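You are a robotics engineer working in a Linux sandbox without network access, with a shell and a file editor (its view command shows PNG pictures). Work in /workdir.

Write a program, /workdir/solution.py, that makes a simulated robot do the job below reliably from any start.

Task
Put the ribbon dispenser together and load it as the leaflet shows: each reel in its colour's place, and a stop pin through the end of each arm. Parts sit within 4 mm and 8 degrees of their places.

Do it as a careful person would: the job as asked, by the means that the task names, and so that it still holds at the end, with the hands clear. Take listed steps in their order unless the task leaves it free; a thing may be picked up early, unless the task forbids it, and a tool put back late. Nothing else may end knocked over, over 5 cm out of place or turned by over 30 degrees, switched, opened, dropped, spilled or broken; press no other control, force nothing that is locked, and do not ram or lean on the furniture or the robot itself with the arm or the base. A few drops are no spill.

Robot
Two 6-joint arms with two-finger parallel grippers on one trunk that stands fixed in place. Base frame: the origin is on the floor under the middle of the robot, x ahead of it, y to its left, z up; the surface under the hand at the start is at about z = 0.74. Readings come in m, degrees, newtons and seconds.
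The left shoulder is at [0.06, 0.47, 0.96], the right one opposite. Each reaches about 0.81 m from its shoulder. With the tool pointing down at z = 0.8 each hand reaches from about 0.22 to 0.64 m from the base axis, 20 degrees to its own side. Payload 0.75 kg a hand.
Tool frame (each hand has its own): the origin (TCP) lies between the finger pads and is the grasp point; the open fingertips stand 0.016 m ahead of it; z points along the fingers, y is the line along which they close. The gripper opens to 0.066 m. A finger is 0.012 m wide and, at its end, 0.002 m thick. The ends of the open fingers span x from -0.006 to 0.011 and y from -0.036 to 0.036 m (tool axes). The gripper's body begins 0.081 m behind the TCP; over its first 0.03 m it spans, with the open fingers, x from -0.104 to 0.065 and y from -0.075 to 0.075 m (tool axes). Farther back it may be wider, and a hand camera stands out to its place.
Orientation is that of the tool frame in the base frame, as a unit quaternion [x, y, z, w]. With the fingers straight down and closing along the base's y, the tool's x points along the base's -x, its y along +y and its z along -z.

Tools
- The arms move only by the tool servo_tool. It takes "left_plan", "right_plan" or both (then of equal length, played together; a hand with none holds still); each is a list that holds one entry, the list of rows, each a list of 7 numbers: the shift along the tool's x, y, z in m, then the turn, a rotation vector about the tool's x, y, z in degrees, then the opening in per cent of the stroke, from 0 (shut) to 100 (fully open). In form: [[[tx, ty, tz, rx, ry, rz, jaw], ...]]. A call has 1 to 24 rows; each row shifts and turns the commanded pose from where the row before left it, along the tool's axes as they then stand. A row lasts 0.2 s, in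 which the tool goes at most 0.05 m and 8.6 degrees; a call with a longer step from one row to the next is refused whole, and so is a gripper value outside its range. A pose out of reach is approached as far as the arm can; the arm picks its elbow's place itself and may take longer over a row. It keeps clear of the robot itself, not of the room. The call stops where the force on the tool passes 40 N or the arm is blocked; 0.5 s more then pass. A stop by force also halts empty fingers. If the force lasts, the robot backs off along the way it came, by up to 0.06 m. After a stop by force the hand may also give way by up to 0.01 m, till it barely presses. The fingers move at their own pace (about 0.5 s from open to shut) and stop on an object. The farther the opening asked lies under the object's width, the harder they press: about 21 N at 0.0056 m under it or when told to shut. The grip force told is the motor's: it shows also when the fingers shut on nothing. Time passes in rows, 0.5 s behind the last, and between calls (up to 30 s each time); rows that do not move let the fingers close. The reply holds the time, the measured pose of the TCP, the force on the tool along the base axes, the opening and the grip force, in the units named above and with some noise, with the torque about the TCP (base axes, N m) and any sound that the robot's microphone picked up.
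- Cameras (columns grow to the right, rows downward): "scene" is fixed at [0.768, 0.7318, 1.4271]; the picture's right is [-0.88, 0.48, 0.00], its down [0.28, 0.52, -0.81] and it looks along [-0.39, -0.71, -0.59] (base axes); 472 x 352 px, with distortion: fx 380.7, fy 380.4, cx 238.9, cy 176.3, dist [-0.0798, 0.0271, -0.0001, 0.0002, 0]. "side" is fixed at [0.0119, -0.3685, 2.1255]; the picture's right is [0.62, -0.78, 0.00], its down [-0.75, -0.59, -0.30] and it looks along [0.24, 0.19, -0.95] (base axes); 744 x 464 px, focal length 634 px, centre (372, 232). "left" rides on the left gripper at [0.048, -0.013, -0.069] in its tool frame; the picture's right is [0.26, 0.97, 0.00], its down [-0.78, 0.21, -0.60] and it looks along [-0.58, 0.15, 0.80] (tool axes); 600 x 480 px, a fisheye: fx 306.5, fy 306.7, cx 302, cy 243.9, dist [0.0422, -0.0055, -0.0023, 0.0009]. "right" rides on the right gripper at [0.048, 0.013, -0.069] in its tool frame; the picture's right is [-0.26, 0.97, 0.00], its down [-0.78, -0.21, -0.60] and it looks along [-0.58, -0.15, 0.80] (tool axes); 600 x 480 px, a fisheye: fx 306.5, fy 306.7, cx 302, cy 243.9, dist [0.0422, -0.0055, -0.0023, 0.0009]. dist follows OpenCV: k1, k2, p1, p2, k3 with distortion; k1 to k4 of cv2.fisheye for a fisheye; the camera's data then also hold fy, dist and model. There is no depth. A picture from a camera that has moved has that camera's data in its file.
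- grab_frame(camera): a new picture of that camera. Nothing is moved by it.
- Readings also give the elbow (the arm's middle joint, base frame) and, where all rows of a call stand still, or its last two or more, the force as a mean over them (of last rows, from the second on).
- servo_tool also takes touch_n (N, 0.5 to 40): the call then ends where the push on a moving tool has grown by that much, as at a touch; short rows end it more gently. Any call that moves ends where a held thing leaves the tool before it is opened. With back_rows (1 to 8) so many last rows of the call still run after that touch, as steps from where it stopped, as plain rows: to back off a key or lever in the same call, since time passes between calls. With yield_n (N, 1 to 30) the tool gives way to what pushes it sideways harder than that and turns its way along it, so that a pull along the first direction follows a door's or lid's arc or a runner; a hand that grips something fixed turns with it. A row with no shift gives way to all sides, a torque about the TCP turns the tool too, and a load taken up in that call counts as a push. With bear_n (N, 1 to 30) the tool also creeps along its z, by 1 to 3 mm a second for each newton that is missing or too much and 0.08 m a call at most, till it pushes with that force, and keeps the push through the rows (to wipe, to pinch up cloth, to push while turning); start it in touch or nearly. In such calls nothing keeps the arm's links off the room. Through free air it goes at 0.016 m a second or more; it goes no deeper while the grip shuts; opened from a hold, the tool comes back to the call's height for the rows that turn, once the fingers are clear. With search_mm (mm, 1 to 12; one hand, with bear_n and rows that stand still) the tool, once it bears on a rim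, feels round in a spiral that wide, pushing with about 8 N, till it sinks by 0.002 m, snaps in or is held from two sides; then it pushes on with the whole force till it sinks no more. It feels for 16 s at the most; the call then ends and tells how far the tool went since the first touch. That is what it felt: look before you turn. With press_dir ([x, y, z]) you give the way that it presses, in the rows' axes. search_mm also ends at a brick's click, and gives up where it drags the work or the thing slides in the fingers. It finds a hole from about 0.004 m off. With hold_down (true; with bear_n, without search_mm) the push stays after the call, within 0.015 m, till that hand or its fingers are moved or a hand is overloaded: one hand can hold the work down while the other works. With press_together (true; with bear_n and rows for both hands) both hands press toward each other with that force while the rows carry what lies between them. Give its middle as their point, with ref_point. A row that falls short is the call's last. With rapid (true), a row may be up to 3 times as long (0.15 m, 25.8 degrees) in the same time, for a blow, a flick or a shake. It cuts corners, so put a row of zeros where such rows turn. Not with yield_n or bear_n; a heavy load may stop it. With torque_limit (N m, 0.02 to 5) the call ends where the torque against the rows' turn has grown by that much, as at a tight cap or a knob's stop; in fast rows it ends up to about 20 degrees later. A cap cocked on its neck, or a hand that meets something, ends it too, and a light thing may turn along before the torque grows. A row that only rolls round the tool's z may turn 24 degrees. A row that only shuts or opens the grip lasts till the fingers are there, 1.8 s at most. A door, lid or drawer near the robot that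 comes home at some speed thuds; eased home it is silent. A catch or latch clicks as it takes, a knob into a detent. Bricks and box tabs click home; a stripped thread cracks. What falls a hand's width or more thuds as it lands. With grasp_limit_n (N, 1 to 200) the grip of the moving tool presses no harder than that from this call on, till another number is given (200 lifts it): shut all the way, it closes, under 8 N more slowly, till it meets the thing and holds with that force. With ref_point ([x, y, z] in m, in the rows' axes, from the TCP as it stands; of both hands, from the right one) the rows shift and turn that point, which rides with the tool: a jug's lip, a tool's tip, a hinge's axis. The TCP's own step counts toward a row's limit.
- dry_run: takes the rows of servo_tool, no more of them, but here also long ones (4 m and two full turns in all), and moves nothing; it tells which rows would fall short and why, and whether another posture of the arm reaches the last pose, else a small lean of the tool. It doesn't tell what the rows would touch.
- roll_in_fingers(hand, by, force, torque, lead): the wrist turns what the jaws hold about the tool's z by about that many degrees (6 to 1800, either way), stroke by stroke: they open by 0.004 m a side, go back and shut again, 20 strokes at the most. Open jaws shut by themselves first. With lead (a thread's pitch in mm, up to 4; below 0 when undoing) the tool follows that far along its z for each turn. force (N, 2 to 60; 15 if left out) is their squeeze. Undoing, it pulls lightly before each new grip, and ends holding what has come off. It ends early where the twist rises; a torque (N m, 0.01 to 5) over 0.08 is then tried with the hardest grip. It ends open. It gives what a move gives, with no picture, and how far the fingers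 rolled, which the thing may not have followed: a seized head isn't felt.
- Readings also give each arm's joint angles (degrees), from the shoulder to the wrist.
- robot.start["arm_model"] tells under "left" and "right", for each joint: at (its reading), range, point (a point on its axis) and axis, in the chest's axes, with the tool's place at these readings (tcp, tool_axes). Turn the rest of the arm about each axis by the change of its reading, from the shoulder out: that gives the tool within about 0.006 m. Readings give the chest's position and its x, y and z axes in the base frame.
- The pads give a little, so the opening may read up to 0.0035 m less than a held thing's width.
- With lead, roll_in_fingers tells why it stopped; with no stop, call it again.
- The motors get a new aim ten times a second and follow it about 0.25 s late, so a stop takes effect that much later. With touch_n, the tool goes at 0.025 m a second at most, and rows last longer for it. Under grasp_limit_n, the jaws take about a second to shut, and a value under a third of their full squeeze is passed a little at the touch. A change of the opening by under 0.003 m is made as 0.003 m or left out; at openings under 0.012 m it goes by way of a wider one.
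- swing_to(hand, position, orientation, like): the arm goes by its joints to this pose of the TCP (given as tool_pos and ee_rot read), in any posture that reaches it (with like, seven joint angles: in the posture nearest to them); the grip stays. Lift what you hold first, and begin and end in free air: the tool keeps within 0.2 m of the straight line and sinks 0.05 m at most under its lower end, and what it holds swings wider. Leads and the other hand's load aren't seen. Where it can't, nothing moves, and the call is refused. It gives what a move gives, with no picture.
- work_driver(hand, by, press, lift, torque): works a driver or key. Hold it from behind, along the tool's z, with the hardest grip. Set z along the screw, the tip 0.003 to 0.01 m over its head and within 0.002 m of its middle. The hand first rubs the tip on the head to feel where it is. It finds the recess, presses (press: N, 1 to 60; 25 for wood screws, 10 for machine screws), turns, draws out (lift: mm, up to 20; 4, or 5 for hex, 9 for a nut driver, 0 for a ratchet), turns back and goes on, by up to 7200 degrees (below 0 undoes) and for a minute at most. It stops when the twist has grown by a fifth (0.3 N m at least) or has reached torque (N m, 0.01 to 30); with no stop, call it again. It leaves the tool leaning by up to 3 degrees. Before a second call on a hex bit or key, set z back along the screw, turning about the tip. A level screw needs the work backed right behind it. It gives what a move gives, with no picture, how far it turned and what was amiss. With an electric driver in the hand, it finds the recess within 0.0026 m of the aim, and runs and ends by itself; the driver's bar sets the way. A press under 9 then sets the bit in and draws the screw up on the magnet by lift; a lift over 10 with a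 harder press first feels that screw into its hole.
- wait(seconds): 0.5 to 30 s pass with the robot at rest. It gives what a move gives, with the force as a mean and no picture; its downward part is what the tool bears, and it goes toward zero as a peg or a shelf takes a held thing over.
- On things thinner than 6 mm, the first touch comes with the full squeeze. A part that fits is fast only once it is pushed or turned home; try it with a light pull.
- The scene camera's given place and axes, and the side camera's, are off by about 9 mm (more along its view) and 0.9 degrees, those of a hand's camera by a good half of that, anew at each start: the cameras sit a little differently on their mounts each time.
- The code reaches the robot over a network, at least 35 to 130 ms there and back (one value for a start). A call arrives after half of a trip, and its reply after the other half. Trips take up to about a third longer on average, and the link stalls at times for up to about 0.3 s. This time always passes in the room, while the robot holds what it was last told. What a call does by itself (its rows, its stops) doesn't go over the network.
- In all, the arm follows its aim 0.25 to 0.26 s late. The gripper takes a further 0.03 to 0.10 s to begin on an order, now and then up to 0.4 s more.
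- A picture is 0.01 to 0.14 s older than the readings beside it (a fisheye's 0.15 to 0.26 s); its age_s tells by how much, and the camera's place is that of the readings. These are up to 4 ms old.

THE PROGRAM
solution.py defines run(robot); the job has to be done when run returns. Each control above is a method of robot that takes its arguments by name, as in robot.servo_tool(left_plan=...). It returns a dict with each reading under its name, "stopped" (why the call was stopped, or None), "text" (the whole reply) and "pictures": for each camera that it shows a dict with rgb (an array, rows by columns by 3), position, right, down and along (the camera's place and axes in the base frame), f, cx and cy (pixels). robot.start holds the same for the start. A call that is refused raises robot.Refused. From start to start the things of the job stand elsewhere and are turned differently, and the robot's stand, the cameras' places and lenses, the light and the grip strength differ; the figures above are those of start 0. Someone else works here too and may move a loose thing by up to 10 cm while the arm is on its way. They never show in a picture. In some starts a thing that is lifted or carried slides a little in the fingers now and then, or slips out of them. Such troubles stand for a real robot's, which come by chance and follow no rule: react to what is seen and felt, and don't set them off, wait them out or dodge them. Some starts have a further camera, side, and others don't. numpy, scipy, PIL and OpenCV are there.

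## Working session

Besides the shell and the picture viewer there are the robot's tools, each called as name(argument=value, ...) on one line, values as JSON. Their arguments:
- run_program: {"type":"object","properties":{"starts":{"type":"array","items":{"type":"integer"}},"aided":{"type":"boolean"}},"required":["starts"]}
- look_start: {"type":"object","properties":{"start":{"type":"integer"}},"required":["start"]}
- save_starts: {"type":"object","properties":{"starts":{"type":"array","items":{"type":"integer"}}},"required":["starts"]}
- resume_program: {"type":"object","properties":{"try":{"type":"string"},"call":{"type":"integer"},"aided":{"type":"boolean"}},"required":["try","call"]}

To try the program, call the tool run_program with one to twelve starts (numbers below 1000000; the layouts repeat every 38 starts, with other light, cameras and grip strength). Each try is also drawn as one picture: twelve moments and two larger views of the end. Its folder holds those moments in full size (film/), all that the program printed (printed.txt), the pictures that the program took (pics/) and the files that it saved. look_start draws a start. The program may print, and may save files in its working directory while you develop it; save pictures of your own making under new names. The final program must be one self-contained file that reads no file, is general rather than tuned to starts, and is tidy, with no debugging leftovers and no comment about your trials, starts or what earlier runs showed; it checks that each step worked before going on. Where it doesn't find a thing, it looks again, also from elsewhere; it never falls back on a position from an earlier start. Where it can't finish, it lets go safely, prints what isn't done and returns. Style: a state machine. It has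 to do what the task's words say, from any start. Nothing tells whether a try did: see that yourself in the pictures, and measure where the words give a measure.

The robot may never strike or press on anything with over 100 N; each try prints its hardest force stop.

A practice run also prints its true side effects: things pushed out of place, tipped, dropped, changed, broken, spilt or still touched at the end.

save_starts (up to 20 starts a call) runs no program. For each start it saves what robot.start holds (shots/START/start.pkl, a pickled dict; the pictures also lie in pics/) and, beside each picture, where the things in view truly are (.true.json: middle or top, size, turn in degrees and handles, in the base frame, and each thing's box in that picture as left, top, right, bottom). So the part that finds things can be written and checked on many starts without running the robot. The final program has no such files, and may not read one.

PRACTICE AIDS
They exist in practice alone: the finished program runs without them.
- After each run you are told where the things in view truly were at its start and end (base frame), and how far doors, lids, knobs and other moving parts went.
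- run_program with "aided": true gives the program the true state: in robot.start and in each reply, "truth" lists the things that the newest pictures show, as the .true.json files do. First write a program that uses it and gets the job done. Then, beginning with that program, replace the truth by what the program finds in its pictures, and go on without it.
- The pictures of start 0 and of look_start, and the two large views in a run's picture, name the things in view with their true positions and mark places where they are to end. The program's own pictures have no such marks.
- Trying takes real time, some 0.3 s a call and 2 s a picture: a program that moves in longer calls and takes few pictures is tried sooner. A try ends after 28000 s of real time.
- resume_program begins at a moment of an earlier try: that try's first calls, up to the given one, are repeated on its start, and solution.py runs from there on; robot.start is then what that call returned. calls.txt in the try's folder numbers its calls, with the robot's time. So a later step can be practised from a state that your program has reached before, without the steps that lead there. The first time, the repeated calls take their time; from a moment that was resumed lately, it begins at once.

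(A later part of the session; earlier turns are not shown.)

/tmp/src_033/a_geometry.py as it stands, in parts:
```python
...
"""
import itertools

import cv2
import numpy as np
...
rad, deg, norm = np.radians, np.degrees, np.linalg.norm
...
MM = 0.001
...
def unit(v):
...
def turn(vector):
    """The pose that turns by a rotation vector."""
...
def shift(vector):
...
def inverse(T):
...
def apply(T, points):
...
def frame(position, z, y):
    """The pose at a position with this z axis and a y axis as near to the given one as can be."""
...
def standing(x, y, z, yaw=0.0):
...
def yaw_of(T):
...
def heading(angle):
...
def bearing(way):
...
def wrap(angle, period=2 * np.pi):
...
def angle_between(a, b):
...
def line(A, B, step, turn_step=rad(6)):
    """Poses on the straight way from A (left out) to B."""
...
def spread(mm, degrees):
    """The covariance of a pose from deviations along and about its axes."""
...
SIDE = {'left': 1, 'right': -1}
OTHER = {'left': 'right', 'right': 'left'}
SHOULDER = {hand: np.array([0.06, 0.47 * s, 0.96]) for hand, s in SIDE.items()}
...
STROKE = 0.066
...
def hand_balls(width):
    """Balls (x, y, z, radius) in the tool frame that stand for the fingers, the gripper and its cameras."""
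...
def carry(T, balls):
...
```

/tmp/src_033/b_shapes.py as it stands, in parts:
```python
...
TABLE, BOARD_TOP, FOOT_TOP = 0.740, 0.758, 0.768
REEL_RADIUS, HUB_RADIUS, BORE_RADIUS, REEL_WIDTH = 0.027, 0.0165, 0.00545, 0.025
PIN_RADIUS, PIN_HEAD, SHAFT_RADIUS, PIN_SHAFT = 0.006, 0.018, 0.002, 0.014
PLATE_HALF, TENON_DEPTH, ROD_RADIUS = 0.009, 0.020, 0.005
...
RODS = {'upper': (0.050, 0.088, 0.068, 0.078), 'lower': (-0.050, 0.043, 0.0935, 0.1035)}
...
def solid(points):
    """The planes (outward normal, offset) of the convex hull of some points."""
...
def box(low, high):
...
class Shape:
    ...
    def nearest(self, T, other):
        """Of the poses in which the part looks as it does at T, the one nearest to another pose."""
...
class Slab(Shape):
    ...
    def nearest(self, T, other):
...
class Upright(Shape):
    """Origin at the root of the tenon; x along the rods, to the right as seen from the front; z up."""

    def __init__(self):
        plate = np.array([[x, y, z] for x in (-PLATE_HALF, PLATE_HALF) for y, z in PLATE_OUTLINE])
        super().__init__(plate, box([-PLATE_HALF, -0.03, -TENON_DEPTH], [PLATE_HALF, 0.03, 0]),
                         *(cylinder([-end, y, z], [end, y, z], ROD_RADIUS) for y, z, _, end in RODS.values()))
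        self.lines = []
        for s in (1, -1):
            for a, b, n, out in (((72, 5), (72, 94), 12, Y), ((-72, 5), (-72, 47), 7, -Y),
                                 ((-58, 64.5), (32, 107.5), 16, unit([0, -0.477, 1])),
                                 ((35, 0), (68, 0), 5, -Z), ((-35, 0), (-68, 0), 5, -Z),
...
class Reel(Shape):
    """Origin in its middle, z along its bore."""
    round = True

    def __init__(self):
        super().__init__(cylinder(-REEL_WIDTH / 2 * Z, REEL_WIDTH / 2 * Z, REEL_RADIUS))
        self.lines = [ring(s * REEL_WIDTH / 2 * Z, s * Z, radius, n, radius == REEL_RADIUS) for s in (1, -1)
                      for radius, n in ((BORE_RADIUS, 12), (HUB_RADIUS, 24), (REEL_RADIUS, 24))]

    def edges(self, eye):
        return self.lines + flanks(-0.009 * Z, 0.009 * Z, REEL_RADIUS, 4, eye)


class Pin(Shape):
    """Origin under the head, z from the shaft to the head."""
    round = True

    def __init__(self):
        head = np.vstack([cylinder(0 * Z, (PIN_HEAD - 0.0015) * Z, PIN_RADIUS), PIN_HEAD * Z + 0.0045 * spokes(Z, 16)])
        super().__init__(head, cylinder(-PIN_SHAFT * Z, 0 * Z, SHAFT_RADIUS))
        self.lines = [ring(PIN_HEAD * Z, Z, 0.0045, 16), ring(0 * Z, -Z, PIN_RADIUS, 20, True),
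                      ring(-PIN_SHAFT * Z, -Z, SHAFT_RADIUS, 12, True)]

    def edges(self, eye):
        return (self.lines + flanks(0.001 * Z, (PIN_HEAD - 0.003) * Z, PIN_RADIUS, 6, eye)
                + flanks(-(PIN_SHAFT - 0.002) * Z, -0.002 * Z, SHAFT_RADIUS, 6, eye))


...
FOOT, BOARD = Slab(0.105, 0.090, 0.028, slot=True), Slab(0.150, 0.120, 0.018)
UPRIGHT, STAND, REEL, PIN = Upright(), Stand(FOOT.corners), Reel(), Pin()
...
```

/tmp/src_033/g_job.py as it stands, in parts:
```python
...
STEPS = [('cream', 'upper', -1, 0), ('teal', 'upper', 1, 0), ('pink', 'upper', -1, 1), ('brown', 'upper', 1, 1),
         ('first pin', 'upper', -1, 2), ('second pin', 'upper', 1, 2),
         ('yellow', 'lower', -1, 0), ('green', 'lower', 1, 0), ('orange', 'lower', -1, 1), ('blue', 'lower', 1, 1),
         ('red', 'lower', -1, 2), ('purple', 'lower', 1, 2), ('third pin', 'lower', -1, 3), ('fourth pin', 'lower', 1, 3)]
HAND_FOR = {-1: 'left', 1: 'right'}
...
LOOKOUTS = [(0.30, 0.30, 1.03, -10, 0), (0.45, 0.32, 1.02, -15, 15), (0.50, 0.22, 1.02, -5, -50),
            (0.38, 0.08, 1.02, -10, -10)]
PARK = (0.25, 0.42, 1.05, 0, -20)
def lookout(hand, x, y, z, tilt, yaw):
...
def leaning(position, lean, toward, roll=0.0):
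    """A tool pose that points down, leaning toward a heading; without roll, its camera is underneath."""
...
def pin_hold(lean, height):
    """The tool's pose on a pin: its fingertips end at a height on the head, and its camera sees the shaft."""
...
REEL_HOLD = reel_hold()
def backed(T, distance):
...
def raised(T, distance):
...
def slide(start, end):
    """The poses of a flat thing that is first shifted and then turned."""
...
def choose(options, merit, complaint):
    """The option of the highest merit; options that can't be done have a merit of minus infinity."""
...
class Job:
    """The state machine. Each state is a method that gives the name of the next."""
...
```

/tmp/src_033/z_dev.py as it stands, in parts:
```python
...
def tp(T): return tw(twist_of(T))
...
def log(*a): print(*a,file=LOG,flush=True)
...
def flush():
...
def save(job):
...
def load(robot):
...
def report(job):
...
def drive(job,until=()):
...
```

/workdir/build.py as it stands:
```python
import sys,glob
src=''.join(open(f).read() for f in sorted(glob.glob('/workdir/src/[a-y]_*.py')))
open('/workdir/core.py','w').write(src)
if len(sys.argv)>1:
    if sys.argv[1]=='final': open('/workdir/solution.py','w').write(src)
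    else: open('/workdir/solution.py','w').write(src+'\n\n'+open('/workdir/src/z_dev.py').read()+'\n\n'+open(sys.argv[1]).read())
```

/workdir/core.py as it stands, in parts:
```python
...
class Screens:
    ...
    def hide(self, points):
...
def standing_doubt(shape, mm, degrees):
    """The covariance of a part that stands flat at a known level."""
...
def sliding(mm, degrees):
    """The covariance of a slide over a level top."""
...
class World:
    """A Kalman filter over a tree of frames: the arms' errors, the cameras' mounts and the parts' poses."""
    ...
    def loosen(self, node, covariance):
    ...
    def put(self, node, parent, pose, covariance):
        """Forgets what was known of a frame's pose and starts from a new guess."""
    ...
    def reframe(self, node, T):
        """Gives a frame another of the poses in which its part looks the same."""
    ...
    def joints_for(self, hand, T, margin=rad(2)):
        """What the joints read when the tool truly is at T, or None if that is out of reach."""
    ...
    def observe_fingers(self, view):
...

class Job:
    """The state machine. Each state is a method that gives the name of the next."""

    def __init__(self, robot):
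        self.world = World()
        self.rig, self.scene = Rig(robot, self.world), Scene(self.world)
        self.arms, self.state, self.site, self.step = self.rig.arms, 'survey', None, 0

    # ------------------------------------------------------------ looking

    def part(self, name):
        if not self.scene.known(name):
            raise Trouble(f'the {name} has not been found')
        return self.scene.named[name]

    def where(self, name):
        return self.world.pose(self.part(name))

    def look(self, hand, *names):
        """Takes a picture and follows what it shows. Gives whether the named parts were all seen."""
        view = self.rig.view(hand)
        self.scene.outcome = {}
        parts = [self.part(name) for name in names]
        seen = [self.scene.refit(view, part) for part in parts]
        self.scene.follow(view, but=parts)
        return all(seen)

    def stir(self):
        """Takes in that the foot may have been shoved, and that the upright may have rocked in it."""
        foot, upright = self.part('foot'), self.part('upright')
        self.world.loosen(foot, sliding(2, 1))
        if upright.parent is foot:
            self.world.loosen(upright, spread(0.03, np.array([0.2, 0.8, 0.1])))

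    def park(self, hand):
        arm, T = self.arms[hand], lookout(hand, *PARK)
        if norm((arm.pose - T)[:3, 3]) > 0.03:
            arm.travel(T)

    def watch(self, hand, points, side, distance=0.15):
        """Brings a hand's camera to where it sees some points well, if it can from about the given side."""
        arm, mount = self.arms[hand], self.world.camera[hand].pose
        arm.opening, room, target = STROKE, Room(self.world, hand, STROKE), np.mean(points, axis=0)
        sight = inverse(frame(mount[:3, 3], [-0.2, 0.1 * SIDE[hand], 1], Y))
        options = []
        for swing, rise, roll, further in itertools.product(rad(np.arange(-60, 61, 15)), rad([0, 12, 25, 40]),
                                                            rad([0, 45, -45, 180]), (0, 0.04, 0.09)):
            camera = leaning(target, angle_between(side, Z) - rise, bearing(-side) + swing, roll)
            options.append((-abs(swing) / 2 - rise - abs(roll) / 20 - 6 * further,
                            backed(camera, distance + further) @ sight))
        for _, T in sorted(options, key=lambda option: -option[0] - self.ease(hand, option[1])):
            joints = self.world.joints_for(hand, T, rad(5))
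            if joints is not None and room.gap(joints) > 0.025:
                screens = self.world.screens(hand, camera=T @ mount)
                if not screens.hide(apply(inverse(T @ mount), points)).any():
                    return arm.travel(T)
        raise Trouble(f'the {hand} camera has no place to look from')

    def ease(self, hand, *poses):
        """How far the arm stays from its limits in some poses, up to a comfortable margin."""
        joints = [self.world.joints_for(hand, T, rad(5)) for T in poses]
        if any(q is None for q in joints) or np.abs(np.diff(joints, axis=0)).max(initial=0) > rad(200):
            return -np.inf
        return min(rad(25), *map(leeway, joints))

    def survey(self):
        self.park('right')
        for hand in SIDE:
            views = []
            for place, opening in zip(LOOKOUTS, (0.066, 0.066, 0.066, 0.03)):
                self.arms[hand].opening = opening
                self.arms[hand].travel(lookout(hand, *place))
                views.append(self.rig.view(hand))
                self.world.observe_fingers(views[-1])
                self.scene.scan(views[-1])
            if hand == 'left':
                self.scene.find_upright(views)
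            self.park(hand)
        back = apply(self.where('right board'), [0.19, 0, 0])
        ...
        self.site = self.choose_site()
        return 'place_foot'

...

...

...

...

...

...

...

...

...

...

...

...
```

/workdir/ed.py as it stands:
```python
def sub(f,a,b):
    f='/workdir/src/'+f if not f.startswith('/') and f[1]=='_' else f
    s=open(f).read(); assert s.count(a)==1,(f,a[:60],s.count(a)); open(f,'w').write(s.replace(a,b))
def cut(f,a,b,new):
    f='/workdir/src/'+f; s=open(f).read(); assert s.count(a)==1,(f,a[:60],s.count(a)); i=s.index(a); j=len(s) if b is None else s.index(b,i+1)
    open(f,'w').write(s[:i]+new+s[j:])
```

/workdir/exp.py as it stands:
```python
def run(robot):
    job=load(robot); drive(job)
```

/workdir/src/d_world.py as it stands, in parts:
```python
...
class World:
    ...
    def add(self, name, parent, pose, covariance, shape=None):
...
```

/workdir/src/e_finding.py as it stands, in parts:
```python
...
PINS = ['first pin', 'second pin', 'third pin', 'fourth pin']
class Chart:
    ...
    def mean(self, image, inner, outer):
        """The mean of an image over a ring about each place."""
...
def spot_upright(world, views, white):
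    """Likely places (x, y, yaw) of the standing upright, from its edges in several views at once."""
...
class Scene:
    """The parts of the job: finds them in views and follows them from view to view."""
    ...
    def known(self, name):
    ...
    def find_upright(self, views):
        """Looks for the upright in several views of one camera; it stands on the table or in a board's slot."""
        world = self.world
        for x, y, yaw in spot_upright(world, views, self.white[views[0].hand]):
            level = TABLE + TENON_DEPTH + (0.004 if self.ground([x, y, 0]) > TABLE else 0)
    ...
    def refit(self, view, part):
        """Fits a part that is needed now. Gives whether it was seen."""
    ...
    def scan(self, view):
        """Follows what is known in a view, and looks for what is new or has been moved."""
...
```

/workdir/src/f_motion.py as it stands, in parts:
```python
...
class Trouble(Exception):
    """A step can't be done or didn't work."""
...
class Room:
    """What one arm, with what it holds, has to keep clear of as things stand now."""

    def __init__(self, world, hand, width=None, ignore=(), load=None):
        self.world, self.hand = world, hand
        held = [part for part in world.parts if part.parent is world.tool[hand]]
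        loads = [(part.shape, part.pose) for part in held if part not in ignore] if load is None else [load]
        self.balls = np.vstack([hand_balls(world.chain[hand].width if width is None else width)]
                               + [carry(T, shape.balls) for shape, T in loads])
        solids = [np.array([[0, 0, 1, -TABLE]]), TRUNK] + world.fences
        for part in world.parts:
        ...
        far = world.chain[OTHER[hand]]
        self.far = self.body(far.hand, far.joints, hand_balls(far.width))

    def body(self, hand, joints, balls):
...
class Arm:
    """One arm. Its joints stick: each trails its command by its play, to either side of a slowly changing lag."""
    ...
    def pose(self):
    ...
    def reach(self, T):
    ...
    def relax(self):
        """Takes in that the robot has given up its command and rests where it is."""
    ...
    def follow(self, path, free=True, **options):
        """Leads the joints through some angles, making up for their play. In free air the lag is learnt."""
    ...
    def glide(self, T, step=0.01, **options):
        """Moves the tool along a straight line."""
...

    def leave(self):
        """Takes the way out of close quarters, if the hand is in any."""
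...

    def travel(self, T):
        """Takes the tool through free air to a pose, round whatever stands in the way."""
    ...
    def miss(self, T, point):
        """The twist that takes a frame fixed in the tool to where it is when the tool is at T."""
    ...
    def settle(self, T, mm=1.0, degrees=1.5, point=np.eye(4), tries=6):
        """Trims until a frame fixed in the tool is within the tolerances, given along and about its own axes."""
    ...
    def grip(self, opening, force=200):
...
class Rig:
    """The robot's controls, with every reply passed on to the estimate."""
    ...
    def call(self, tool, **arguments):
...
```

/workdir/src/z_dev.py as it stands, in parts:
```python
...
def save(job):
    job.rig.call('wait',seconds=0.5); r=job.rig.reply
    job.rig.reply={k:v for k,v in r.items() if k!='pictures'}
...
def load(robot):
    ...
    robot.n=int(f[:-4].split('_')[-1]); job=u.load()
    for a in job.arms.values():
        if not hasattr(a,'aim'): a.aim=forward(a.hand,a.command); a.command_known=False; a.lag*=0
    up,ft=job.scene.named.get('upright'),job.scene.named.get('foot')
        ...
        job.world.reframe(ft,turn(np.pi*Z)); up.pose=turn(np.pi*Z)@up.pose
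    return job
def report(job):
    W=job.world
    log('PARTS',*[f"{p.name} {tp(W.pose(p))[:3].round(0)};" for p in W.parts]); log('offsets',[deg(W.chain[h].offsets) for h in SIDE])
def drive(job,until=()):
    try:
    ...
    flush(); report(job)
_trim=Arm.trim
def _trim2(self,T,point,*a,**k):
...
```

```bash
cd /workdir && cat > /tmp/e.py <<'EOF'
from ed import *
cut('f_motion.py',"    def leave(self):","    def travel(self, T):",'''    def mark_exit(self, way, further=0.0):
        """Notes the way out of the close quarters that lie ahead; it ends abreast of the tool, or further out."""
        self.way_out = way, self.pose[:3, 3] @ way + further

    def leave(self):
        """Takes the way out of close quarters, if the hand is in any."""
        if self.way_out is not None:
            (way, end), self.way_out = self.way_out, None
            poses = line(self.pose, shift(way * max(end - self.pose[:3, 3] @ way, 0)) @ self.pose, 0.006)
            path = [self.world.joints_for(self.hand, T, -rad(4)) for T in poses]
            self.follow([joints for joints in path if joints is not None], free=False)

''')
cut('g_job.py',"class Job:",None,'''class Job:
    """The state machine. Each state is a method that gives the name of the next, or raises Trouble."""

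    def __init__(self, robot):
        self.world = World()
        self.rig, self.scene = Rig(robot, self.world), Scene(self.world)
        self.arms, self.state, self.site, self.step = self.rig.arms, 'survey', None, 0
        self.visits, self.failures = Counter(), Counter()

    def advance(self):
        """Runs the present state. A state that is entered too often for one step ends the job."""
        state, ending = self.state, self.state in ('give_up', 'finish')
        self.visits[self.step, state] += 1
        if self.visits[self.step, state] > (3 if ending else 40 if state in ('decide', 'recover') else 10):
            self.state = None if ending else 'give_up'
            return
        try:
            self.state = getattr(self, state)()
        except Trouble as trouble:
            print(f'Trouble: {trouble}.')
            log('TROUBLE', state, self.step, trouble)
            self.failures[self.step, state] += 1
            for arm in self.arms.values():
                arm.relax()
            self.state = state if ending else 'put_down' if self.failures[self.step, state] % 4 == 0 else 'recover'

    # ------------------------------------------------------------ what comes next

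    def missing(self):
        """The parts that are still needed and whose place is not known."""
        names = ['left board', 'right board'] * (self.site is None) + ['foot', 'upright']
        return [name for name in names + [step[0] for step in STEPS[self.step:]] if not self.scene.known(name)]

    def holder(self, part):
        return next((hand for hand in SIDE if part.parent is self.world.tool[hand]), None)

    def decide(self):
        if self.missing():
            return 'search'
        if self.site is None:
            self.lay_out()
        upright = self.part('upright')
        if upright.parent is not self.part('foot'):
            return 'seat_upright' if self.holder(upright) else 'place_foot'
        if self.step == len(STEPS):
            return 'inspect'
        name, _, side, _ = STEPS[self.step]
        part = self.part(name)
        if part.parent is None:
            return 'take_pin' if part.shape is PIN else 'take_reel'
        if part.parent is upright:
            return 'press_pin' if part.shape is PIN else 'push_reel'
        return 'fit_pin' if part.shape is PIN else 'thread_reel' if self.holder(part) == HAND_FOR[side] else 'hand_over'

    def recover(self):
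        for arm in self.arms.values():
            arm.leave()
        return 'decide'

    def put_down(self):
        """Stands what a hand holds on a free spot of its board, to take it anew. A pin can't stand and is kept."""
        for hand, arm in self.arms.items():
            arm.leave()
            if self.world.load(hand) is not None and self.world.load(hand).shape is not PIN:
                self.set_down(hand)
        return 'decide'

    def set_down(self, hand):
        arm, part, room = self.arms[hand], self.world.load(hand), Room(self.world, hand)
        board, height = self.where(hand + ' board'), -part.shape.corners[:, 2].min()

        def merit(place):
            T = place @ inverse(part.pose)
            ease = self.ease(hand, raised(T, 0.04), T)
            return ease if ease == -np.inf else ease + 100 * min(room.gap(arm.reach(raised(T, 0.015))), 0.014)

        spots = itertools.product(np.linspace(-0.1, 0.1, 5), (-0.07, 0, 0.07), rad(np.arange(0, 360, 30)))
        place, = choose([(board @ standing(x, y, height, spin),) for x, y, spin in spots], merit, 'no free spot')
        T = place @ inverse(part.pose)
        arm.travel(raised(T, 0.04))
        arm.mark_exit(Z, 0.01)
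        arm.glide(T, step=0.004, free=False)
        self.world.put(part, None, place, standing_doubt(part.shape, 4, 3))
        arm.grip(STROKE)
        arm.leave()

    def give_up(self):
        for hand, arm in self.arms.items():
            arm.leave()
            if self.world.load(hand) is not None:
                self.set_down(hand)
        return 'finish'

    def finish(self):
        for hand in SIDE:
            self.park(hand)

    def undone(self):
        """What is not in its place."""
        seated = self.scene.known('upright') and self.part('upright').parent is self.scene.named.get('foot')
        return ['upright'] * (not seated) + [step[0] for step in STEPS[self.step:]]

    # ------------------------------------------------------------ looking

    def part(self, name):
        if not self.scene.known(name):
            raise Trouble(f'the {name} has not been found')
        return self.scene.named[name]

    def where(self, name):
        return self.world.pose(self.part(name))

    def glance(self, hand, *names):
        """Takes a picture and follows what it shows. Gives those of the named parts that it does not show."""
        view = self.rig.view(hand)
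        self.scene.outcome = {}
        parts = [self.part(name) for name in names]
        unseen = [part for part in parts if not self.scene.refit(view, part)]
        self.scene.follow(view, but=parts)
        return unseen

    def look(self, hand, *names):
        """Checks that the named parts are where they should be. One that isn't, and isn't held, has to be sought."""
        for part in self.glance(hand, *names):
            sought = part.parent if part.shape is UPRIGHT and part.parent in self.world.parts else part
            sought.lost = self.holder(part) is None
            raise Trouble(f'the {part.name} does not show where it should be')

    def stir(self):
        """Takes in that the foot may have been shoved, and that the upright may have rocked in it."""
        foot, upright = self.part('foot'), self.part('upright')
        self.world.loosen(foot, sliding(2, 1))
        if upright.parent is foot:
            self.world.loosen(upright, spread(0.03, np.array([0.2, 0.8, 0.1])))

    def park(self, hand):
        arm, T = self.arms[hand], lookout(hand, *PARK)
        if norm((arm.pose - T)[:3, 3]) > 0.03:
            arm.travel(T)

    def vantage(self, hand, points, side, distance):
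        """A tool pose in which a hand's camera sees some points well, from about the given side, or None."""
        mount, room, target = self.world.camera[hand].pose, Room(self.world, hand, STROKE), np.mean(points, axis=0)
        sight = inverse(frame(mount[:3, 3], [-0.2, 0.1 * SIDE[hand], 1], Y))
        options = []
        for swing, rise, roll, further in itertools.product(rad(np.arange(-60, 61, 15)), rad([-15, 0, 12, 25, 40]),
                                                            rad([0, 45, -45, 180]), (0, 0.04, 0.09)):
            camera = leaning(target, angle_between(side, Z) - rise, bearing(-side) + swing, roll)
            options.append((-abs(swing) / 2 - abs(rise) - (rise < 0) - abs(roll) / 20 - 6 * further,
                            backed(camera, distance + further) @ sight))
        for _, T in sorted(options, key=lambda option: -option[0] - self.ease(hand, option[1])):
            joints = self.world.joints_for(hand, T, rad(5))
            if joints is not None and room.gap(joints) > 0.025:
                screens = self.world.screens(hand, camera=T @ mount)
                if not screens.hide(apply(inverse(T @ mount), points)).any():
                    return T

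    def watch(self, hand, points, side, distance=0.15):
        T = self.vantage(hand, points, side, distance)
        if T is None:
            raise Trouble(f'the {hand} camera has no place to look from')
        self.arms[hand].opening = STROKE
        self.arms[hand].travel(T)

    def ease(self, hand, *poses):
        """How far the arm stays from its limits in some poses, up to a comfortable margin."""
        joints = [self.world.joints_for(hand, T, rad(5)) for T in poses]
        if any(q is None for q in joints) or np.abs(np.diff(joints, axis=0)).max(initial=0) > rad(200):
            return -np.inf
        return min(rad(25), *map(leeway, joints))

    def survey(self):
        self.park('right')
        for hand in SIDE:
            views = []
            for place, opening in zip(LOOKOUTS, (0.066, 0.066, 0.066, 0.03)):
                self.arms[hand].opening = opening
                self.arms[hand].travel(lookout(hand, *place))
                views.append(self.rig.view(hand))
                self.world.observe_fingers(views[-1])
                self.scene.scan(views[-1])
            if hand == 'left':
                self.scene.find_upright(views)
            self.park(hand)
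        return 'decide'

    def search(self):
        """Looks for a missing part from above: where it was last seen or its like are, then farther and farther off."""
        name, world = self.missing()[0], self.world
        part = self.scene.named.get(name)
        likes = [part] if part else [self.part(pin) for pin in PINS if name in PINS and self.scene.known(pin)]
        start = np.mean([world.pose(like)[:2, 3] for like in likes] or [[0.5, 0.3]], axis=0)
        grid = np.mgrid[0.3:0.7:0.13, -0.48:0.5:0.16].reshape(2, -1).T + world.random.uniform(-0.04, 0.04, 2)
        views = {hand: [] for hand in SIDE}
        for place in [start] + sorted(grid, key=lambda place: norm(place - start)):
            hand = min(SIDE, key=lambda hand: (world.load(hand) is not None, -SIDE[hand] * place[1]))
            if world.load(OTHER[hand]) is None:
                self.park(OTHER[hand])
            height = max(0.79, world.pose(part)[2, 3] + 0.03 if part and part.parent else 0)
            side = unit(Z + 0.3 * unit((SHOULDER[hand] - [*place, 0]) * [1, 1, 0]))
            T = self.vantage(hand, [[*place, height]], side, 0.26 if name in ('upright', 'foot') else 0.2)
            if T is None:
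                continue
            self.arms[hand].opening = STROKE
            self.arms[hand].travel(T)
            views[hand].append(self.rig.view(hand))
            if part is not None and self.scene.refit(views[hand][-1], part):
                part.lost = False
            self.scene.scan(views[hand][-1])
            if name == 'upright' and not self.scene.known(name) and len(views[hand]) > 2:
                self.scene.find_upright(views[hand][-4:])
            if self.scene.known(name):
                return 'decide'
        self.visits[self.step, 'search'] += 4
        raise Trouble(f'the {name} is nowhere to be seen')

    def inspect(self):
        """Sees that all pins are still home; they keep the reels in their places."""
        for side, hand in HAND_FOR.items():
            self.park(OTHER[hand])
            for k, (name, rod, end, _) in enumerate(STEPS):
                if name in PINS and end == side:
                    self.step = k
                    self.watch_socket(hand, 0.16)
                    self.look(hand, 'upright', name)
                    if not self.pin_home():
                        return 'decide'
        self.step = len(STEPS)
        return 'finish'

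    # ------------------------------------------------------------ the foot

    def lay_out(self):
        """Fences the leaflet off, and picks a site for the foot between the boards, where both hands reach."""
        left, right = (self.where(hand + ' board') for hand in SIDE)
        self.world.fences = [solid(box([apply(right, [0.19, 0, 0])[0], -0.6, TABLE], [0.95, 0.05, 1.07]))]
        x = (apply(left, [-0.15, -0.12, 0])[0] + apply(right, [-0.15, 0.12, 0])[0]) / 2 + 0.075
        low, high = (apply(T, [x - T[0, 3], s * 0.12, 0])[1] + s * 0.143 for T, s in ((right, 1), (left, -1)))
        self.site = standing(x, np.clip(0.25 * (0.35 - x), low, high), FOOT_TOP, -np.pi / 2)

    def place_foot(self):
        """Slides and turns the foot on the table, with the fingertips in its slot, till the slot points at the robot."""
        foot, start = self.part('foot'), self.where('foot')
        goal = FOOT.nearest(self.site, start)
        far = norm((goal - start)[:2, 3]) > 0.015
        if not far and abs(wrap(yaw_of(goal) - yaw_of(start))) < rad(8):
            return 'take_upright'
        options = []
        for hand in SIDE:
            for lean, roll in itertools.product(rad([-10, 0, 10]), (0, np.pi)):
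                hold = leaning([0, 0, -0.011], lean, 0, roll) @ shift([-0.0035, 0, -0.016])
                options.append((1 - abs(lean), hand, 0.040, hold, goal))
            away = bearing(start[:3, 3] - SHOULDER[hand]) - yaw_of(start)
            for lean, roll in itertools.product(rad([15, 22, 30, 38]), rad([0, 90, -90]) if far else ()):
                hold = leaning([0, 0, -0.008], lean, away, roll) @ shift([-0.004, 0, -0.016])
                options.append((-lean / 2, hand, 0.0, hold, standing(*goal[:3, 3], yaw_of(start))))

        def merit(bonus, hand, _, hold, end):
            return bonus + self.ease(hand, *(raised(T @ hold, 0.03) for T in [start] + slide(start, end)))

        _, hand, opening, hold, end = choose(options, merit, 'the foot is out of reach')
        arm = self.arms[hand]
        self.park(OTHER[hand])
        arm.opening = 0.04
        arm.travel(raised(start @ hold, 0.04))
        arm.mark_exit(Z)
        self.look(hand, 'foot')
        arm.opening, start = opening, self.where('foot')
        arm.glide(raised(start @ hold, 0.018))
        arm.settle(raised(start @ hold, 0.018), mm=[1.5, 1.5, 3], degrees=3)
        arm.glide(start @ hold, step=0.004, free=False)
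        self.stir()
        if arm.miss(start @ hold, np.eye(4))[2] > 0.006:
            raise Trouble('the fingers missed the slot')
        beyond = end @ turn(Z * np.clip(wrap(yaw_of(end) - yaw_of(start)), -rad(4), rad(4)))
        arm.follow([arm.reach(T @ hold) for T in slide(start, beyond)], free=False)
        reached = arm.pose @ inverse(hold)
        self.world.put(foot, None, standing(*reached[:2, 3], FOOT_TOP, yaw_of(reached)),
                       standing_doubt(FOOT, 5, 3 if opening else 8))
        arm.leave()
        arm.opening = STROKE
        arm.travel(raised(arm.pose, 0.05))
        self.look(hand, 'foot')
        return 'place_foot'

    # ------------------------------------------------------------ the upright

    def seat(self):
        """Where the upright belongs: in the foot's slot, with its front toward the robot."""
        return FOOT.nearest(self.where('foot'), self.site)

    def take_upright(self):
        """Grips the plate from above. A hand that has to lean across it tips the plate its way as it closes."""
        arm, upright, point = self.arms['left'], self.part('upright'), np.array([0, 0.004, 0.070])
        start, seat, options = self.where('upright'), self.seat(), []
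        for lean, across, roll in itertools.product(rad(np.arange(-20, 36, 5)), rad(np.arange(-30, 31, 5)), (0, np.pi)):
            options.append((-0.1 * abs(lean - rad(15)) - 2 * abs(across) - 0.02 * roll,
                            shift(point) @ turn(Y * across) @ shift(-point),
                            leaning(point, lean, np.pi / 2, roll) @ shift(-0.004 * X)))

        def merit(bonus, tip, hold):
            grasp = start @ tip @ hold
            return bonus + min(self.ease('left', backed(grasp, 0.07), grasp, raised(grasp, 0.03)),
                               self.ease('left', raised(seat @ hold, 0.04), seat @ hold))

        _, tip, hold = choose(options, merit, 'the upright is out of reach')
        self.park('right')
        arm.opening = STROKE
        arm.travel(backed(start @ tip @ hold, 0.07))
        arm.mark_exit(-arm.pose[:3, 2])
        self.look('left', 'upright')
        arm.glide(self.where('upright') @ tip @ hold)
        self.look('left', 'upright')
        arm.settle(self.where('upright') @ tip @ hold, mm=[3, 1, 3], degrees=2)
        self.close_on('left', upright, hold)
        arm.mark_exit(Z, 0.03)
        arm.leave()
        self.look('left', 'upright')
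        return 'seat_upright'

    def seat_upright(self):
        """Dips a corner of the tenon into the slot, slides it against two walls, straightens it and pushes it home."""
        arm, foot, upright = self.arms['left'], self.part('foot'), self.part('upright')
        mouth = shift([-PLATE_HALF, -0.03, 0])
        corner = shift(-TENON_DEPTH * Z) @ mouth

        def at(mm, sideways=0, forward=0):
            return (self.seat() @ mouth @ shift(np.array(mm) * MM) @ turn(rad([forward, -sideways, 0]))
                    @ inverse(upright.pose @ corner))

        def bear(T, force):
            arm.bear(T, self.seat()[:3, :3] @ force, (upright.pose @ corner)[:3, 3])
            self.stir()

        def depth():
            if upright in self.glance('right', 'foot', 'upright'):
                raise Trouble('the tenon does not show')
            log('==', tp(inverse(self.seat() @ mouth) @ self.world.pose(upright) @ corner), tp(self.seat())[[0, 1, 5]])
            return -(inverse(self.seat()) @ self.world.pose(upright) @ corner)[2, 3]

        arm.travel(at([4, 7, 15], 5, 5))
        self.watch('right', apply(self.seat(), box([0.0095, -0.03, 0.001], [0.0096, 0.03, 0.015])), unit([-0.7, -0.7, 0.5]))
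        self.look('right', 'foot', 'upright')
        arm.mark_exit(Z)
        arm.glide(at([5, 7, 3], 5, 5), step=0.003)
        arm.settle(at([5, 7, 3], 5, 5), mm=[1.2, 2, 1.5], degrees=[1, 1, 0.7], point=upright.pose @ corner)
        bear(at([5, 7, -1.2], 5, 5), [0, 0, -3])
        bear(at([0, 7, -3], 5, 5), [-1.5, 0, -3])
        if depth() < 0.002:
            raise Trouble('the tenon missed its slot')
        bear(at([0, 7, -4.6], 0, 5), [0, 0, -3])
        bear(at([0, 0, -5.5], 0, 5), [0, -1.5, -3])
        depth()
        bear(at([0, 0, -9]), [0, -1, -4])
        bear(at([0, 0, -20]), [0, 0, -6])
        if depth() < 0.01:
            raise Trouble('the tenon has jammed')
        bear(at([0, 0, -20]), [0, 0, -20])
        bear(at([0, 0, -20]), [0, 0, 0])
        if depth() < TENON_DEPTH - 0.0015:
            raise Trouble('the tenon does not go home')
        self.world.reframe(foot, inverse(foot.pose) @ self.seat())
        self.world.put(upright, foot, np.eye(4), spread(0.15, 0.2))
        arm.grip(0.04)
        arm.mark_exit(-arm.pose[:3, 2], 0.06)
        arm.leave()
        self.stir()
        self.look('right', 'upright')
        return 'decide'

    # ------------------------------------------------------------ picking up

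    def take(self, name, hands, hold, opening):
        """Picks a reel or a pin up, by the first of the hands that reaches it."""
        part = self.part(name)
        rooms = {hand: Room(self.world, hand, opening, ignore=[part], alone=True) for hand in hands}

        def grasp(spin):
            return shift(self.where(name)[:3, 3]) @ turn(Z * spin) @ hold

        def merit(hand, spin):
            T, arm = grasp(spin), self.arms[hand]
            ease = self.ease(hand, raised(T, 0.05), T)
            if ease == -np.inf or rooms[hand].gap(arm.reach(T)) < 0.002:
                return -np.inf
            gap = rooms[hand].gap(arm.reach(raised(T, 0.012)))
            return ease + 40 * min(gap, 0.015) - 2 * hands.index(hand) - 0.05 * abs(arm.reach(T)[5])

        hand, spin = choose(list(itertools.product(hands, rad(np.arange(0, 360, 10)))), merit, f'the {name} is out of reach')
        arm = self.arms[hand]
        self.park(OTHER[hand])
        arm.opening = opening
        arm.travel(raised(grasp(spin), 0.05))
        arm.mark_exit(Z, -0.01)
        self.look(hand, name)
        arm.glide(raised(grasp(spin), 0.022))
        arm.settle(raised(grasp(spin), 0.022), mm=2.5, degrees=3)
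        arm.glide(grasp(spin), step=0.005)
        arm.settle(grasp(spin), mm=[1.2, 2, 1.2] if part.shape is REEL else 1.0, degrees=3, tries=5)
        self.close_on(hand, part, hold)
        arm.leave()
        self.look(hand, name)
        log('in hand', tp(hold @ part.pose), arm.width)

    def close_on(self, hand, part, hold):
        arm = self.arms[hand]
        opening = arm.opening
        arm.grip(0)
        if not -0.005 < arm.width - part.shape.girth < 0.002:
            arm.grip(opening)
            part.lost = part.parent is None
            raise Trouble(f'the fingers missed the {part.name}')
        self.world.put(part, arm.tool, inverse(hold), spread(2, np.array([2, 2, 0.1 if part.shape.round else 1])))

    # ------------------------------------------------------------ the reels

    def on_rod(self, out):
        """A frame on the present step's rod, in the upright's frame: some way out, z outward, y level."""
        _, rod, side, _ = STEPS[self.step]
        return frame([side * out, *RODS[rod][:2]], side * X, side * Y)

    def reel_home(self):
        """How far out on its rod the middle of the present step's reel belongs."""
        return PLATE_HALF + (STEPS[self.step][3] + 0.5) * REEL_WIDTH

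    def take_reel(self):
        name, _, side, _ = STEPS[self.step]
        self.take(name, [HAND_FOR[side], HAND_FOR[-side]], REEL_HOLD, STROKE)
        return 'decide'

    def hand_over(self):
        """Passes a reel to the hand on the side of its rod, which takes it from behind, a quarter turn further round."""
        name, _, side, _ = STEPS[self.step]
        reel, hand = self.part(name), HAND_FOR[side]
        taker, giver = self.arms[hand], self.arms[OTHER[hand]]
        options = []
        for x, spin, quarter in itertools.product((0.04, 0.08, 0.12), rad(np.arange(-90, 91, 15)), (1, -1)):
            place = frame([self.site[0, 3] + x, 0, 0.97], -SIDE[hand] * Y, SIDE[hand] * X) @ turn(Z * spin)
            options.append((place, turn(np.pi * Y) @ turn(Z * quarter * np.pi / 2) @ REEL_HOLD))

        def merit(place, hold):
            given, taken = place @ inverse(reel.pose), place @ hold
            return (min(self.ease(giver.hand, given), self.ease(hand, place @ shift(-0.05 * Z) @ hold, taken))
                    - 0.2 * (given[2, 2] + taken[2, 2]))

        place, hold = choose(options, merit, 'the hands can not meet')
        self.park(hand)
        giver.travel(place @ inverse(reel.pose))
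        taker.opening = STROKE
        taker.travel(self.where(name) @ shift(-0.05 * Z) @ hold)
        taker.mark_exit(-place[:3, 2])
        self.look(hand, name)
        taker.glide(self.where(name) @ shift(-0.022 * Z) @ hold)
        taker.settle(self.where(name) @ shift(-0.022 * Z) @ hold, mm=2, degrees=3)
        taker.glide(self.where(name) @ hold, step=0.005)
        taker.settle(self.where(name) @ hold, mm=1.5, degrees=3, tries=3)
        self.close_on(hand, reel, REEL_HOLD)
        taker.way_out = None
        giver.mark_exit(place[:3, 2], 0.05)
        giver.grip(STROKE)
        self.park(giver.hand)
        self.look(hand, name)
        log('in hand', tp(REEL_HOLD @ reel.pose))
        return 'thread_reel'

    def thread_reel(self):
        """Brings the reel down in front of its rod, which it hides from there, and slides it on as far as the hand can."""
        name, rod, side, _ = STEPS[self.step]
        reel, upright, hand = self.part(name), self.part('upright'), HAND_FOR[side]
        arm, start = self.arms[hand], RODS[rod][3] + REEL_WIDTH / 2

        def at(out, up=0.0):
            return raised(self.where('upright') @ self.on_rod(out) @ inverse(reel.pose), up)

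        def out():
            self.look(hand, name, 'upright')
            log('==', tp(inverse(self.on_rod(start)) @ self.world.pose(reel, upright)), tp(self.where('upright'))[[0, 1, 5]])
            return side * self.world.pose(reel, upright)[0, 3]

        self.park(OTHER[hand])
        arm.travel(at(start + 0.02, 0.07))
        out()
        arm.glide(at(start + 0.012))
        outward = side * self.where('upright')[:3, 0]
        arm.mark_exit(outward)
        out()
        arm.glide(at(start + 0.003), step=0.003)
        arm.settle(at(start + 0.003), mm=[0.6, 0.6, 2], degrees=[1.2, 1.2, 5], point=reel.pose)
        arm.glide(at(start - 0.008), step=0.002, free=False)
        self.stir()
        if out() > start - 0.004:
            raise Trouble(f'the {name} missed its rod')
        arm.glide(at(max(self.reel_home() - 0.001, RODS[rod][3] - 0.06)), step=0.005, free=False)
        self.stir()
        self.world.put(reel, upright, self.on_rod(out()), spread(np.array([0.4, 0.4, 1.5]), np.array([1, 1, 0.1])))
        arm.grip(STROKE)
        arm.mark_exit(unit(2 * outward + Z), 0.045)
        arm.leave()
        self.stir()
        self.look(hand, 'upright', name)
        return 'push_reel'

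    def push_reel(self):
        """Pushes a reel that is not home along its rod, with the fingertips on either side of the rod."""
        name, _, side, _ = STEPS[self.step]
        reel, upright, hand = self.part(name), self.part('upright'), HAND_FOR[side]
        arm, home, out = self.arms[hand], self.reel_home(), side * reel.pose[0, 3]

        def at(out):
            return (self.where('upright') @ self.on_rod(out + REEL_WIDTH / 2) @ leaning(0 * Z, rad(50), 0, np.pi)
                    @ shift([0.001, 0, -0.016]))

        log('home?', round(home * 1000, 1), round(out * 1000, 1))
        if out < home + 0.002:
            self.step += 1
            return 'decide'
        self.park(OTHER[hand])
        arm.opening = STROKE
        arm.travel(at(out + 0.025))
        arm.mark_exit(side * self.where('upright')[:3, 0], home - out + 0.005)
        arm.grip(0.026)
        arm.glide(at(home - 0.002), step=0.004, free=False)
        self.stir()
        self.world.put(reel, upright, self.on_rod(home), spread(np.array([0.4, 0.4, 2.5]), np.array([1, 1, 0.1])))
        arm.leave()
        self.look(hand, 'upright', name)
        return 'push_reel'

    # ------------------------------------------------------------ the pins

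    def socket(self):
        """The mouth of the present step's hole in the upright's frame; z points up and x to the robot's left."""
        _, rod, side, _ = STEPS[self.step]
        y, z, hole, _ = RODS[rod]
        return standing(side * hole, y, z + ROD_RADIUS, np.pi)

    def pin_tip(self):
        """Where the tip of the present step's pin is, from the mouth of its hole."""
        pin = self.world.pose(self.part(STEPS[self.step][0]), self.part('upright'))
        return apply(inverse(self.socket()) @ pin, -PIN_SHAFT * Z)

    def pin_home(self):
        return self.pin_tip()[2] < 0.003 - PIN_SHAFT

    def watch_socket(self, hand, distance):
        self.watch(hand, apply(self.where('upright') @ self.socket(), [[0.007 * SIDE[hand], 0, 0], 0.03 * Z]),
                   unit([-0.3, SIDE[hand], 0.6]), distance)

    def hold_for_pin(self):
        """Only the right hand reaches the pins. For a left end it leans over the reels and holds the pin high up."""
        home, side = self.where('upright') @ self.socket(), STEPS[self.step][2]

        def merit(lean, hold):
            return self.ease('right', raised(home @ hold, 0.04), home @ hold) - 0.6 * lean

        leans, height = (rad([25, 30]), 0.007) if side > 0 else (rad([28, 32, 36, 40, 44]), 0.010)
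        return choose([(lean, pin_hold(lean, height)) for lean in leans], merit, 'the hole is out of reach')[1]

    def take_pin(self):
        self.take(STEPS[self.step][0], ['right'], self.hold_for_pin(), 0.03)
        return 'fit_pin'

    def fit_pin(self):
        """Lowers the pin onto its hole, correcting the aim after each miss, and lets it go when it is in."""
        name, _, side, _ = STEPS[self.step]
        arm, pin, upright, socket = self.arms['right'], self.part(name), self.part('upright'), self.socket()

        def at(aside, height):
            return self.where('upright') @ socket @ shift([*aside, height + PIN_SHAFT]) @ inverse(pin.pose)

        def tip():
            if side < 0:
                self.glance('right', name)
            self.look(HAND_FOR[side], 'upright', name)
            log('==', (self.pin_tip() * 1000).round(2), tp(inverse(socket) @ self.world.pose(pin, upright))[3:])
            return self.pin_tip()

        aim = np.zeros(2)
        self.park('left')
        arm.travel(at(aim, 0.025))
        if side < 0:
            self.watch_socket('left', 0.12)
        tip()
        arm.mark_exit(Z)
        for attempt in range(8):
            arm.glide(at(aim, 0.009), step=0.003)
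            tip()
            probe = 0.00025 * np.sqrt(max(attempt - 2, 0)) * heading(2.4 * attempt)[:2]
            arm.glide(at(aim + probe, -0.0035), step=0.0025, free=False)
            self.stir()
            reached = tip()
            if reached[2] < -0.0018 and norm(reached[:2]) < 0.002:
                break
            aim = np.clip(aim - 0.5 * (reached[:2] - probe), -0.002, 0.002)
            arm.glide(raised(arm.pose, 0.008 - reached[2]), step=0.003, free=False)
            self.stir()
        else:
            raise Trouble(f'the {name} does not go into its hole')
        depth = PIN_SHAFT - 0.001 if side > 0 else 0.006
        arm.glide(raised(arm.pose, -depth - reached[2]), step=0.002, free=False)
        self.stir()
        tip()
        self.world.put(pin, upright, socket, spread(np.array([0.3, 0.3, 3]), np.array([1, 1, 0.1])))
        arm.grip(0.024)
        arm.mark_exit(unit(0.75 * Z - arm.pose[:3, 2]), 0.033)
        arm.leave()
        self.stir()
        tip()
        return 'press_pin'

    def press_pin(self):
        """Presses with the shut fingers on the head of a pin that has not dropped home."""
        if self.pin_home():
            self.step += 1
            return 'decide'
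        name, _, side, _ = STEPS[self.step]
        arm, pin, hold = self.arms['right'], self.part(name), self.hold_for_pin()
        tips = np.array([0.007, 0, 0.016])
        home = self.where('upright') @ self.socket() @ shift(PIN_HEAD * Z - apply(hold, tips)) @ hold
        self.park('left')
        arm.opening = 0.0
        arm.travel(raised(home, 0.025))
        arm.mark_exit(Z)
        arm.bear(home, -3 * Z, tips)
        self.stir()
        self.world.put(pin, self.part('upright'), self.socket(), spread(np.array([0.3, 0.3, 3]), np.array([1, 1, 0.1])))
        self.park(OTHER[HAND_FOR[side]])
        self.watch_socket(HAND_FOR[side], 0.16)
        self.look(HAND_FOR[side], 'upright', name)
        return 'press_pin'


def run(robot):
    job = Job(robot)
    while job.state is not None:
        job.advance()
    print('Not in place: ' + ', '.join(job.undone()) + '.' if job.undone() else 'The dispenser is built and loaded.')
''')
sub('a_geometry.py',"import itertools\n","import itertools\nfrom collections import Counter\n")
sub('f_motion.py',"def __init__(self, world, hand, width=None, ignore=(), load=None):","def __init__(self, world, hand, width=None, ignore=(), alone=False):")
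cut('f_motion.py',"        loads = [(part.shape","        solids = [np.array","""        self.balls = np.vstack([hand_balls(world.chain[hand].width if width is None else width)]
                               + [carry(part.pose, part.shape.balls) for part in held])
""")
sub('f_motion.py',"        self.far = self.body(far.hand, far.joints, hand_balls(far.width))","        self.far = self.body(far.hand, far.joints, hand_balls(far.width)) + [0, 0, 10 * alone, 0]")
sub('b_shapes.py','''to the right as seen from the front; z up."""
''','''to the right as seen from the front; z up."""
    girth = 2 * PLATE_HALF
''')
sub('b_shapes.py','''z along its bore."""
    round = True''','''z along its bore."""
    round, girth = True, 2 * REEL_RADIUS''')
sub('b_shapes.py','''to the head."""
    round = True''','''to the head."""
    round, girth = True, 2 * PIN_RADIUS''')
sub('e_finding.py',"        world = self.world\n        for x, y, yaw in spot_upright(world, views, self.white[views[0].hand]):","        world, white = self.world, self.white.get(views[0].hand)\n        for x, y, yaw in spot_upright(world, views, white) if white is not None else ():")
cut('z_dev.py',"def drive(job","_trim=Arm.trim",'''def drive(job,until=(),troubles=12):
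    try:
        while job.state and job.state not in until and sum(job.failures.values())<troubles:
            if job.state not in('decide','recover'): save(job)
            job.advance()
        save(job); print('undone:',job.undone())
    except Exception:
        flush(); log(traceback.format_exc()); print(traceback.format_exc().splitlines()[-1])
    flush(); report(job)
''')
cut('z_dev.py',"    for a in job.arms.values():\n        if not hasattr","def report(job)","    return job\n")
sub('z_dev.py',"    job.rig.call('wait',seconds=0.5); r=job.rig.reply","    job.rig.take(job.rig.robot.wait(seconds=0.5)); r=job.rig.reply")
EOF
PYTHONPATH=. python3 /tmp/e.py && python3 build.py exp.py && python3 -c "import core" && python3 -m pyflakes core.py 2>/dev/null | grep -v "'log'\|'tp'" | head
```

```text
(no output)
```

```bash
cd /workdir && cat > /tmp/e.py <<'EOF'
from ed import *
sub('g_job.py',"        self.visits, self.failures = Counter(), Counter()","        self.placed, self.visits, self.failures = set(), Counter(), Counter()")
sub('g_job.py',"self.state = None if ending else 'give_up'","self.state = {'give_up': 'finish', 'finish': None}.get(state, 'give_up')")
cut('g_job.py',"    def missing(self):","    def holder(",'''    def undone(self):
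        """The parts that are not in their places yet."""
        return [name for name in ['upright'] + [step[0] for step in STEPS] if name not in self.placed]

    def missing(self):
        """The parts that are still needed and whose place is not known."""
        names = ['left board', 'right board'] * (self.site is None) + ['foot', 'upright'] + self.undone()
        return [name for name in names if not self.scene.known(name)]

''')
cut('g_job.py','''    def undone(self):
        """What is not in its place."""''',"    # ------------------------------------------------------------ looking","")
sub('g_job.py','''        if self.step == len(STEPS):
            return 'inspect'
        name, _, side, _ = STEPS[self.step]
''','''        self.placed.add('upright')
        if not self.undone():
            return 'inspect'
        self.step = [step[0] for step in STEPS].index(self.undone()[0])
        name, _, side, _ = STEPS[self.step]
''')
sub('g_job.py','''                    self.step = k
                    self.watch_socket(hand, 0.16)
                    self.look(hand, 'upright', name)
                    if not self.pin_home():
                        return 'decide'
        self.step = len(STEPS)
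''','''                    self.step = k
                    self.placed.remove(name)
                    self.watch_socket(hand, 0.16)
                    self.look(hand, 'upright', name)
                    if not self.pin_home():
                        return 'decide'
                    self.placed.add(name)
''')
sub('g_job.py',"for k, (name, rod, end, _) in","for k, (name, _, end, _) in")
sub('g_job.py','''        if out < home + 0.002:
            self.step += 1
''','''        if out < home + 0.002:
            self.placed.add(name)
''')
sub('g_job.py','''        if self.pin_home():
            self.step += 1
            return 'decide'
        name, _, side, _ = STEPS[self.step]
''','''        name, _, side, _ = STEPS[self.step]
        if self.pin_home():
            self.placed.add(name)
            return 'decide'
''')
EOF
PYTHONPATH=. python3 /tmp/e.py && python3 build.py exp.py && python3 -c "import core" && cat > st.sh <<'EOF'
# status of runs: ./st.sh 033 034 ...
for n in "$@"; do for d in /workdir/runs/$n*; do
echo "$(basename $d): $(grep STATE $d/log.txt | tail -1 | cut -c7-) | $(awk '/^STATE/{c=$6} /^TROUBLE|Error/{sub("TROUBLE ","");print c $0}' $d/log.txt | cut -c1-90 | tr '\n' ';' | cut -c1-${W:-500})"
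done; done
EOF
```

```text
(no output)
```

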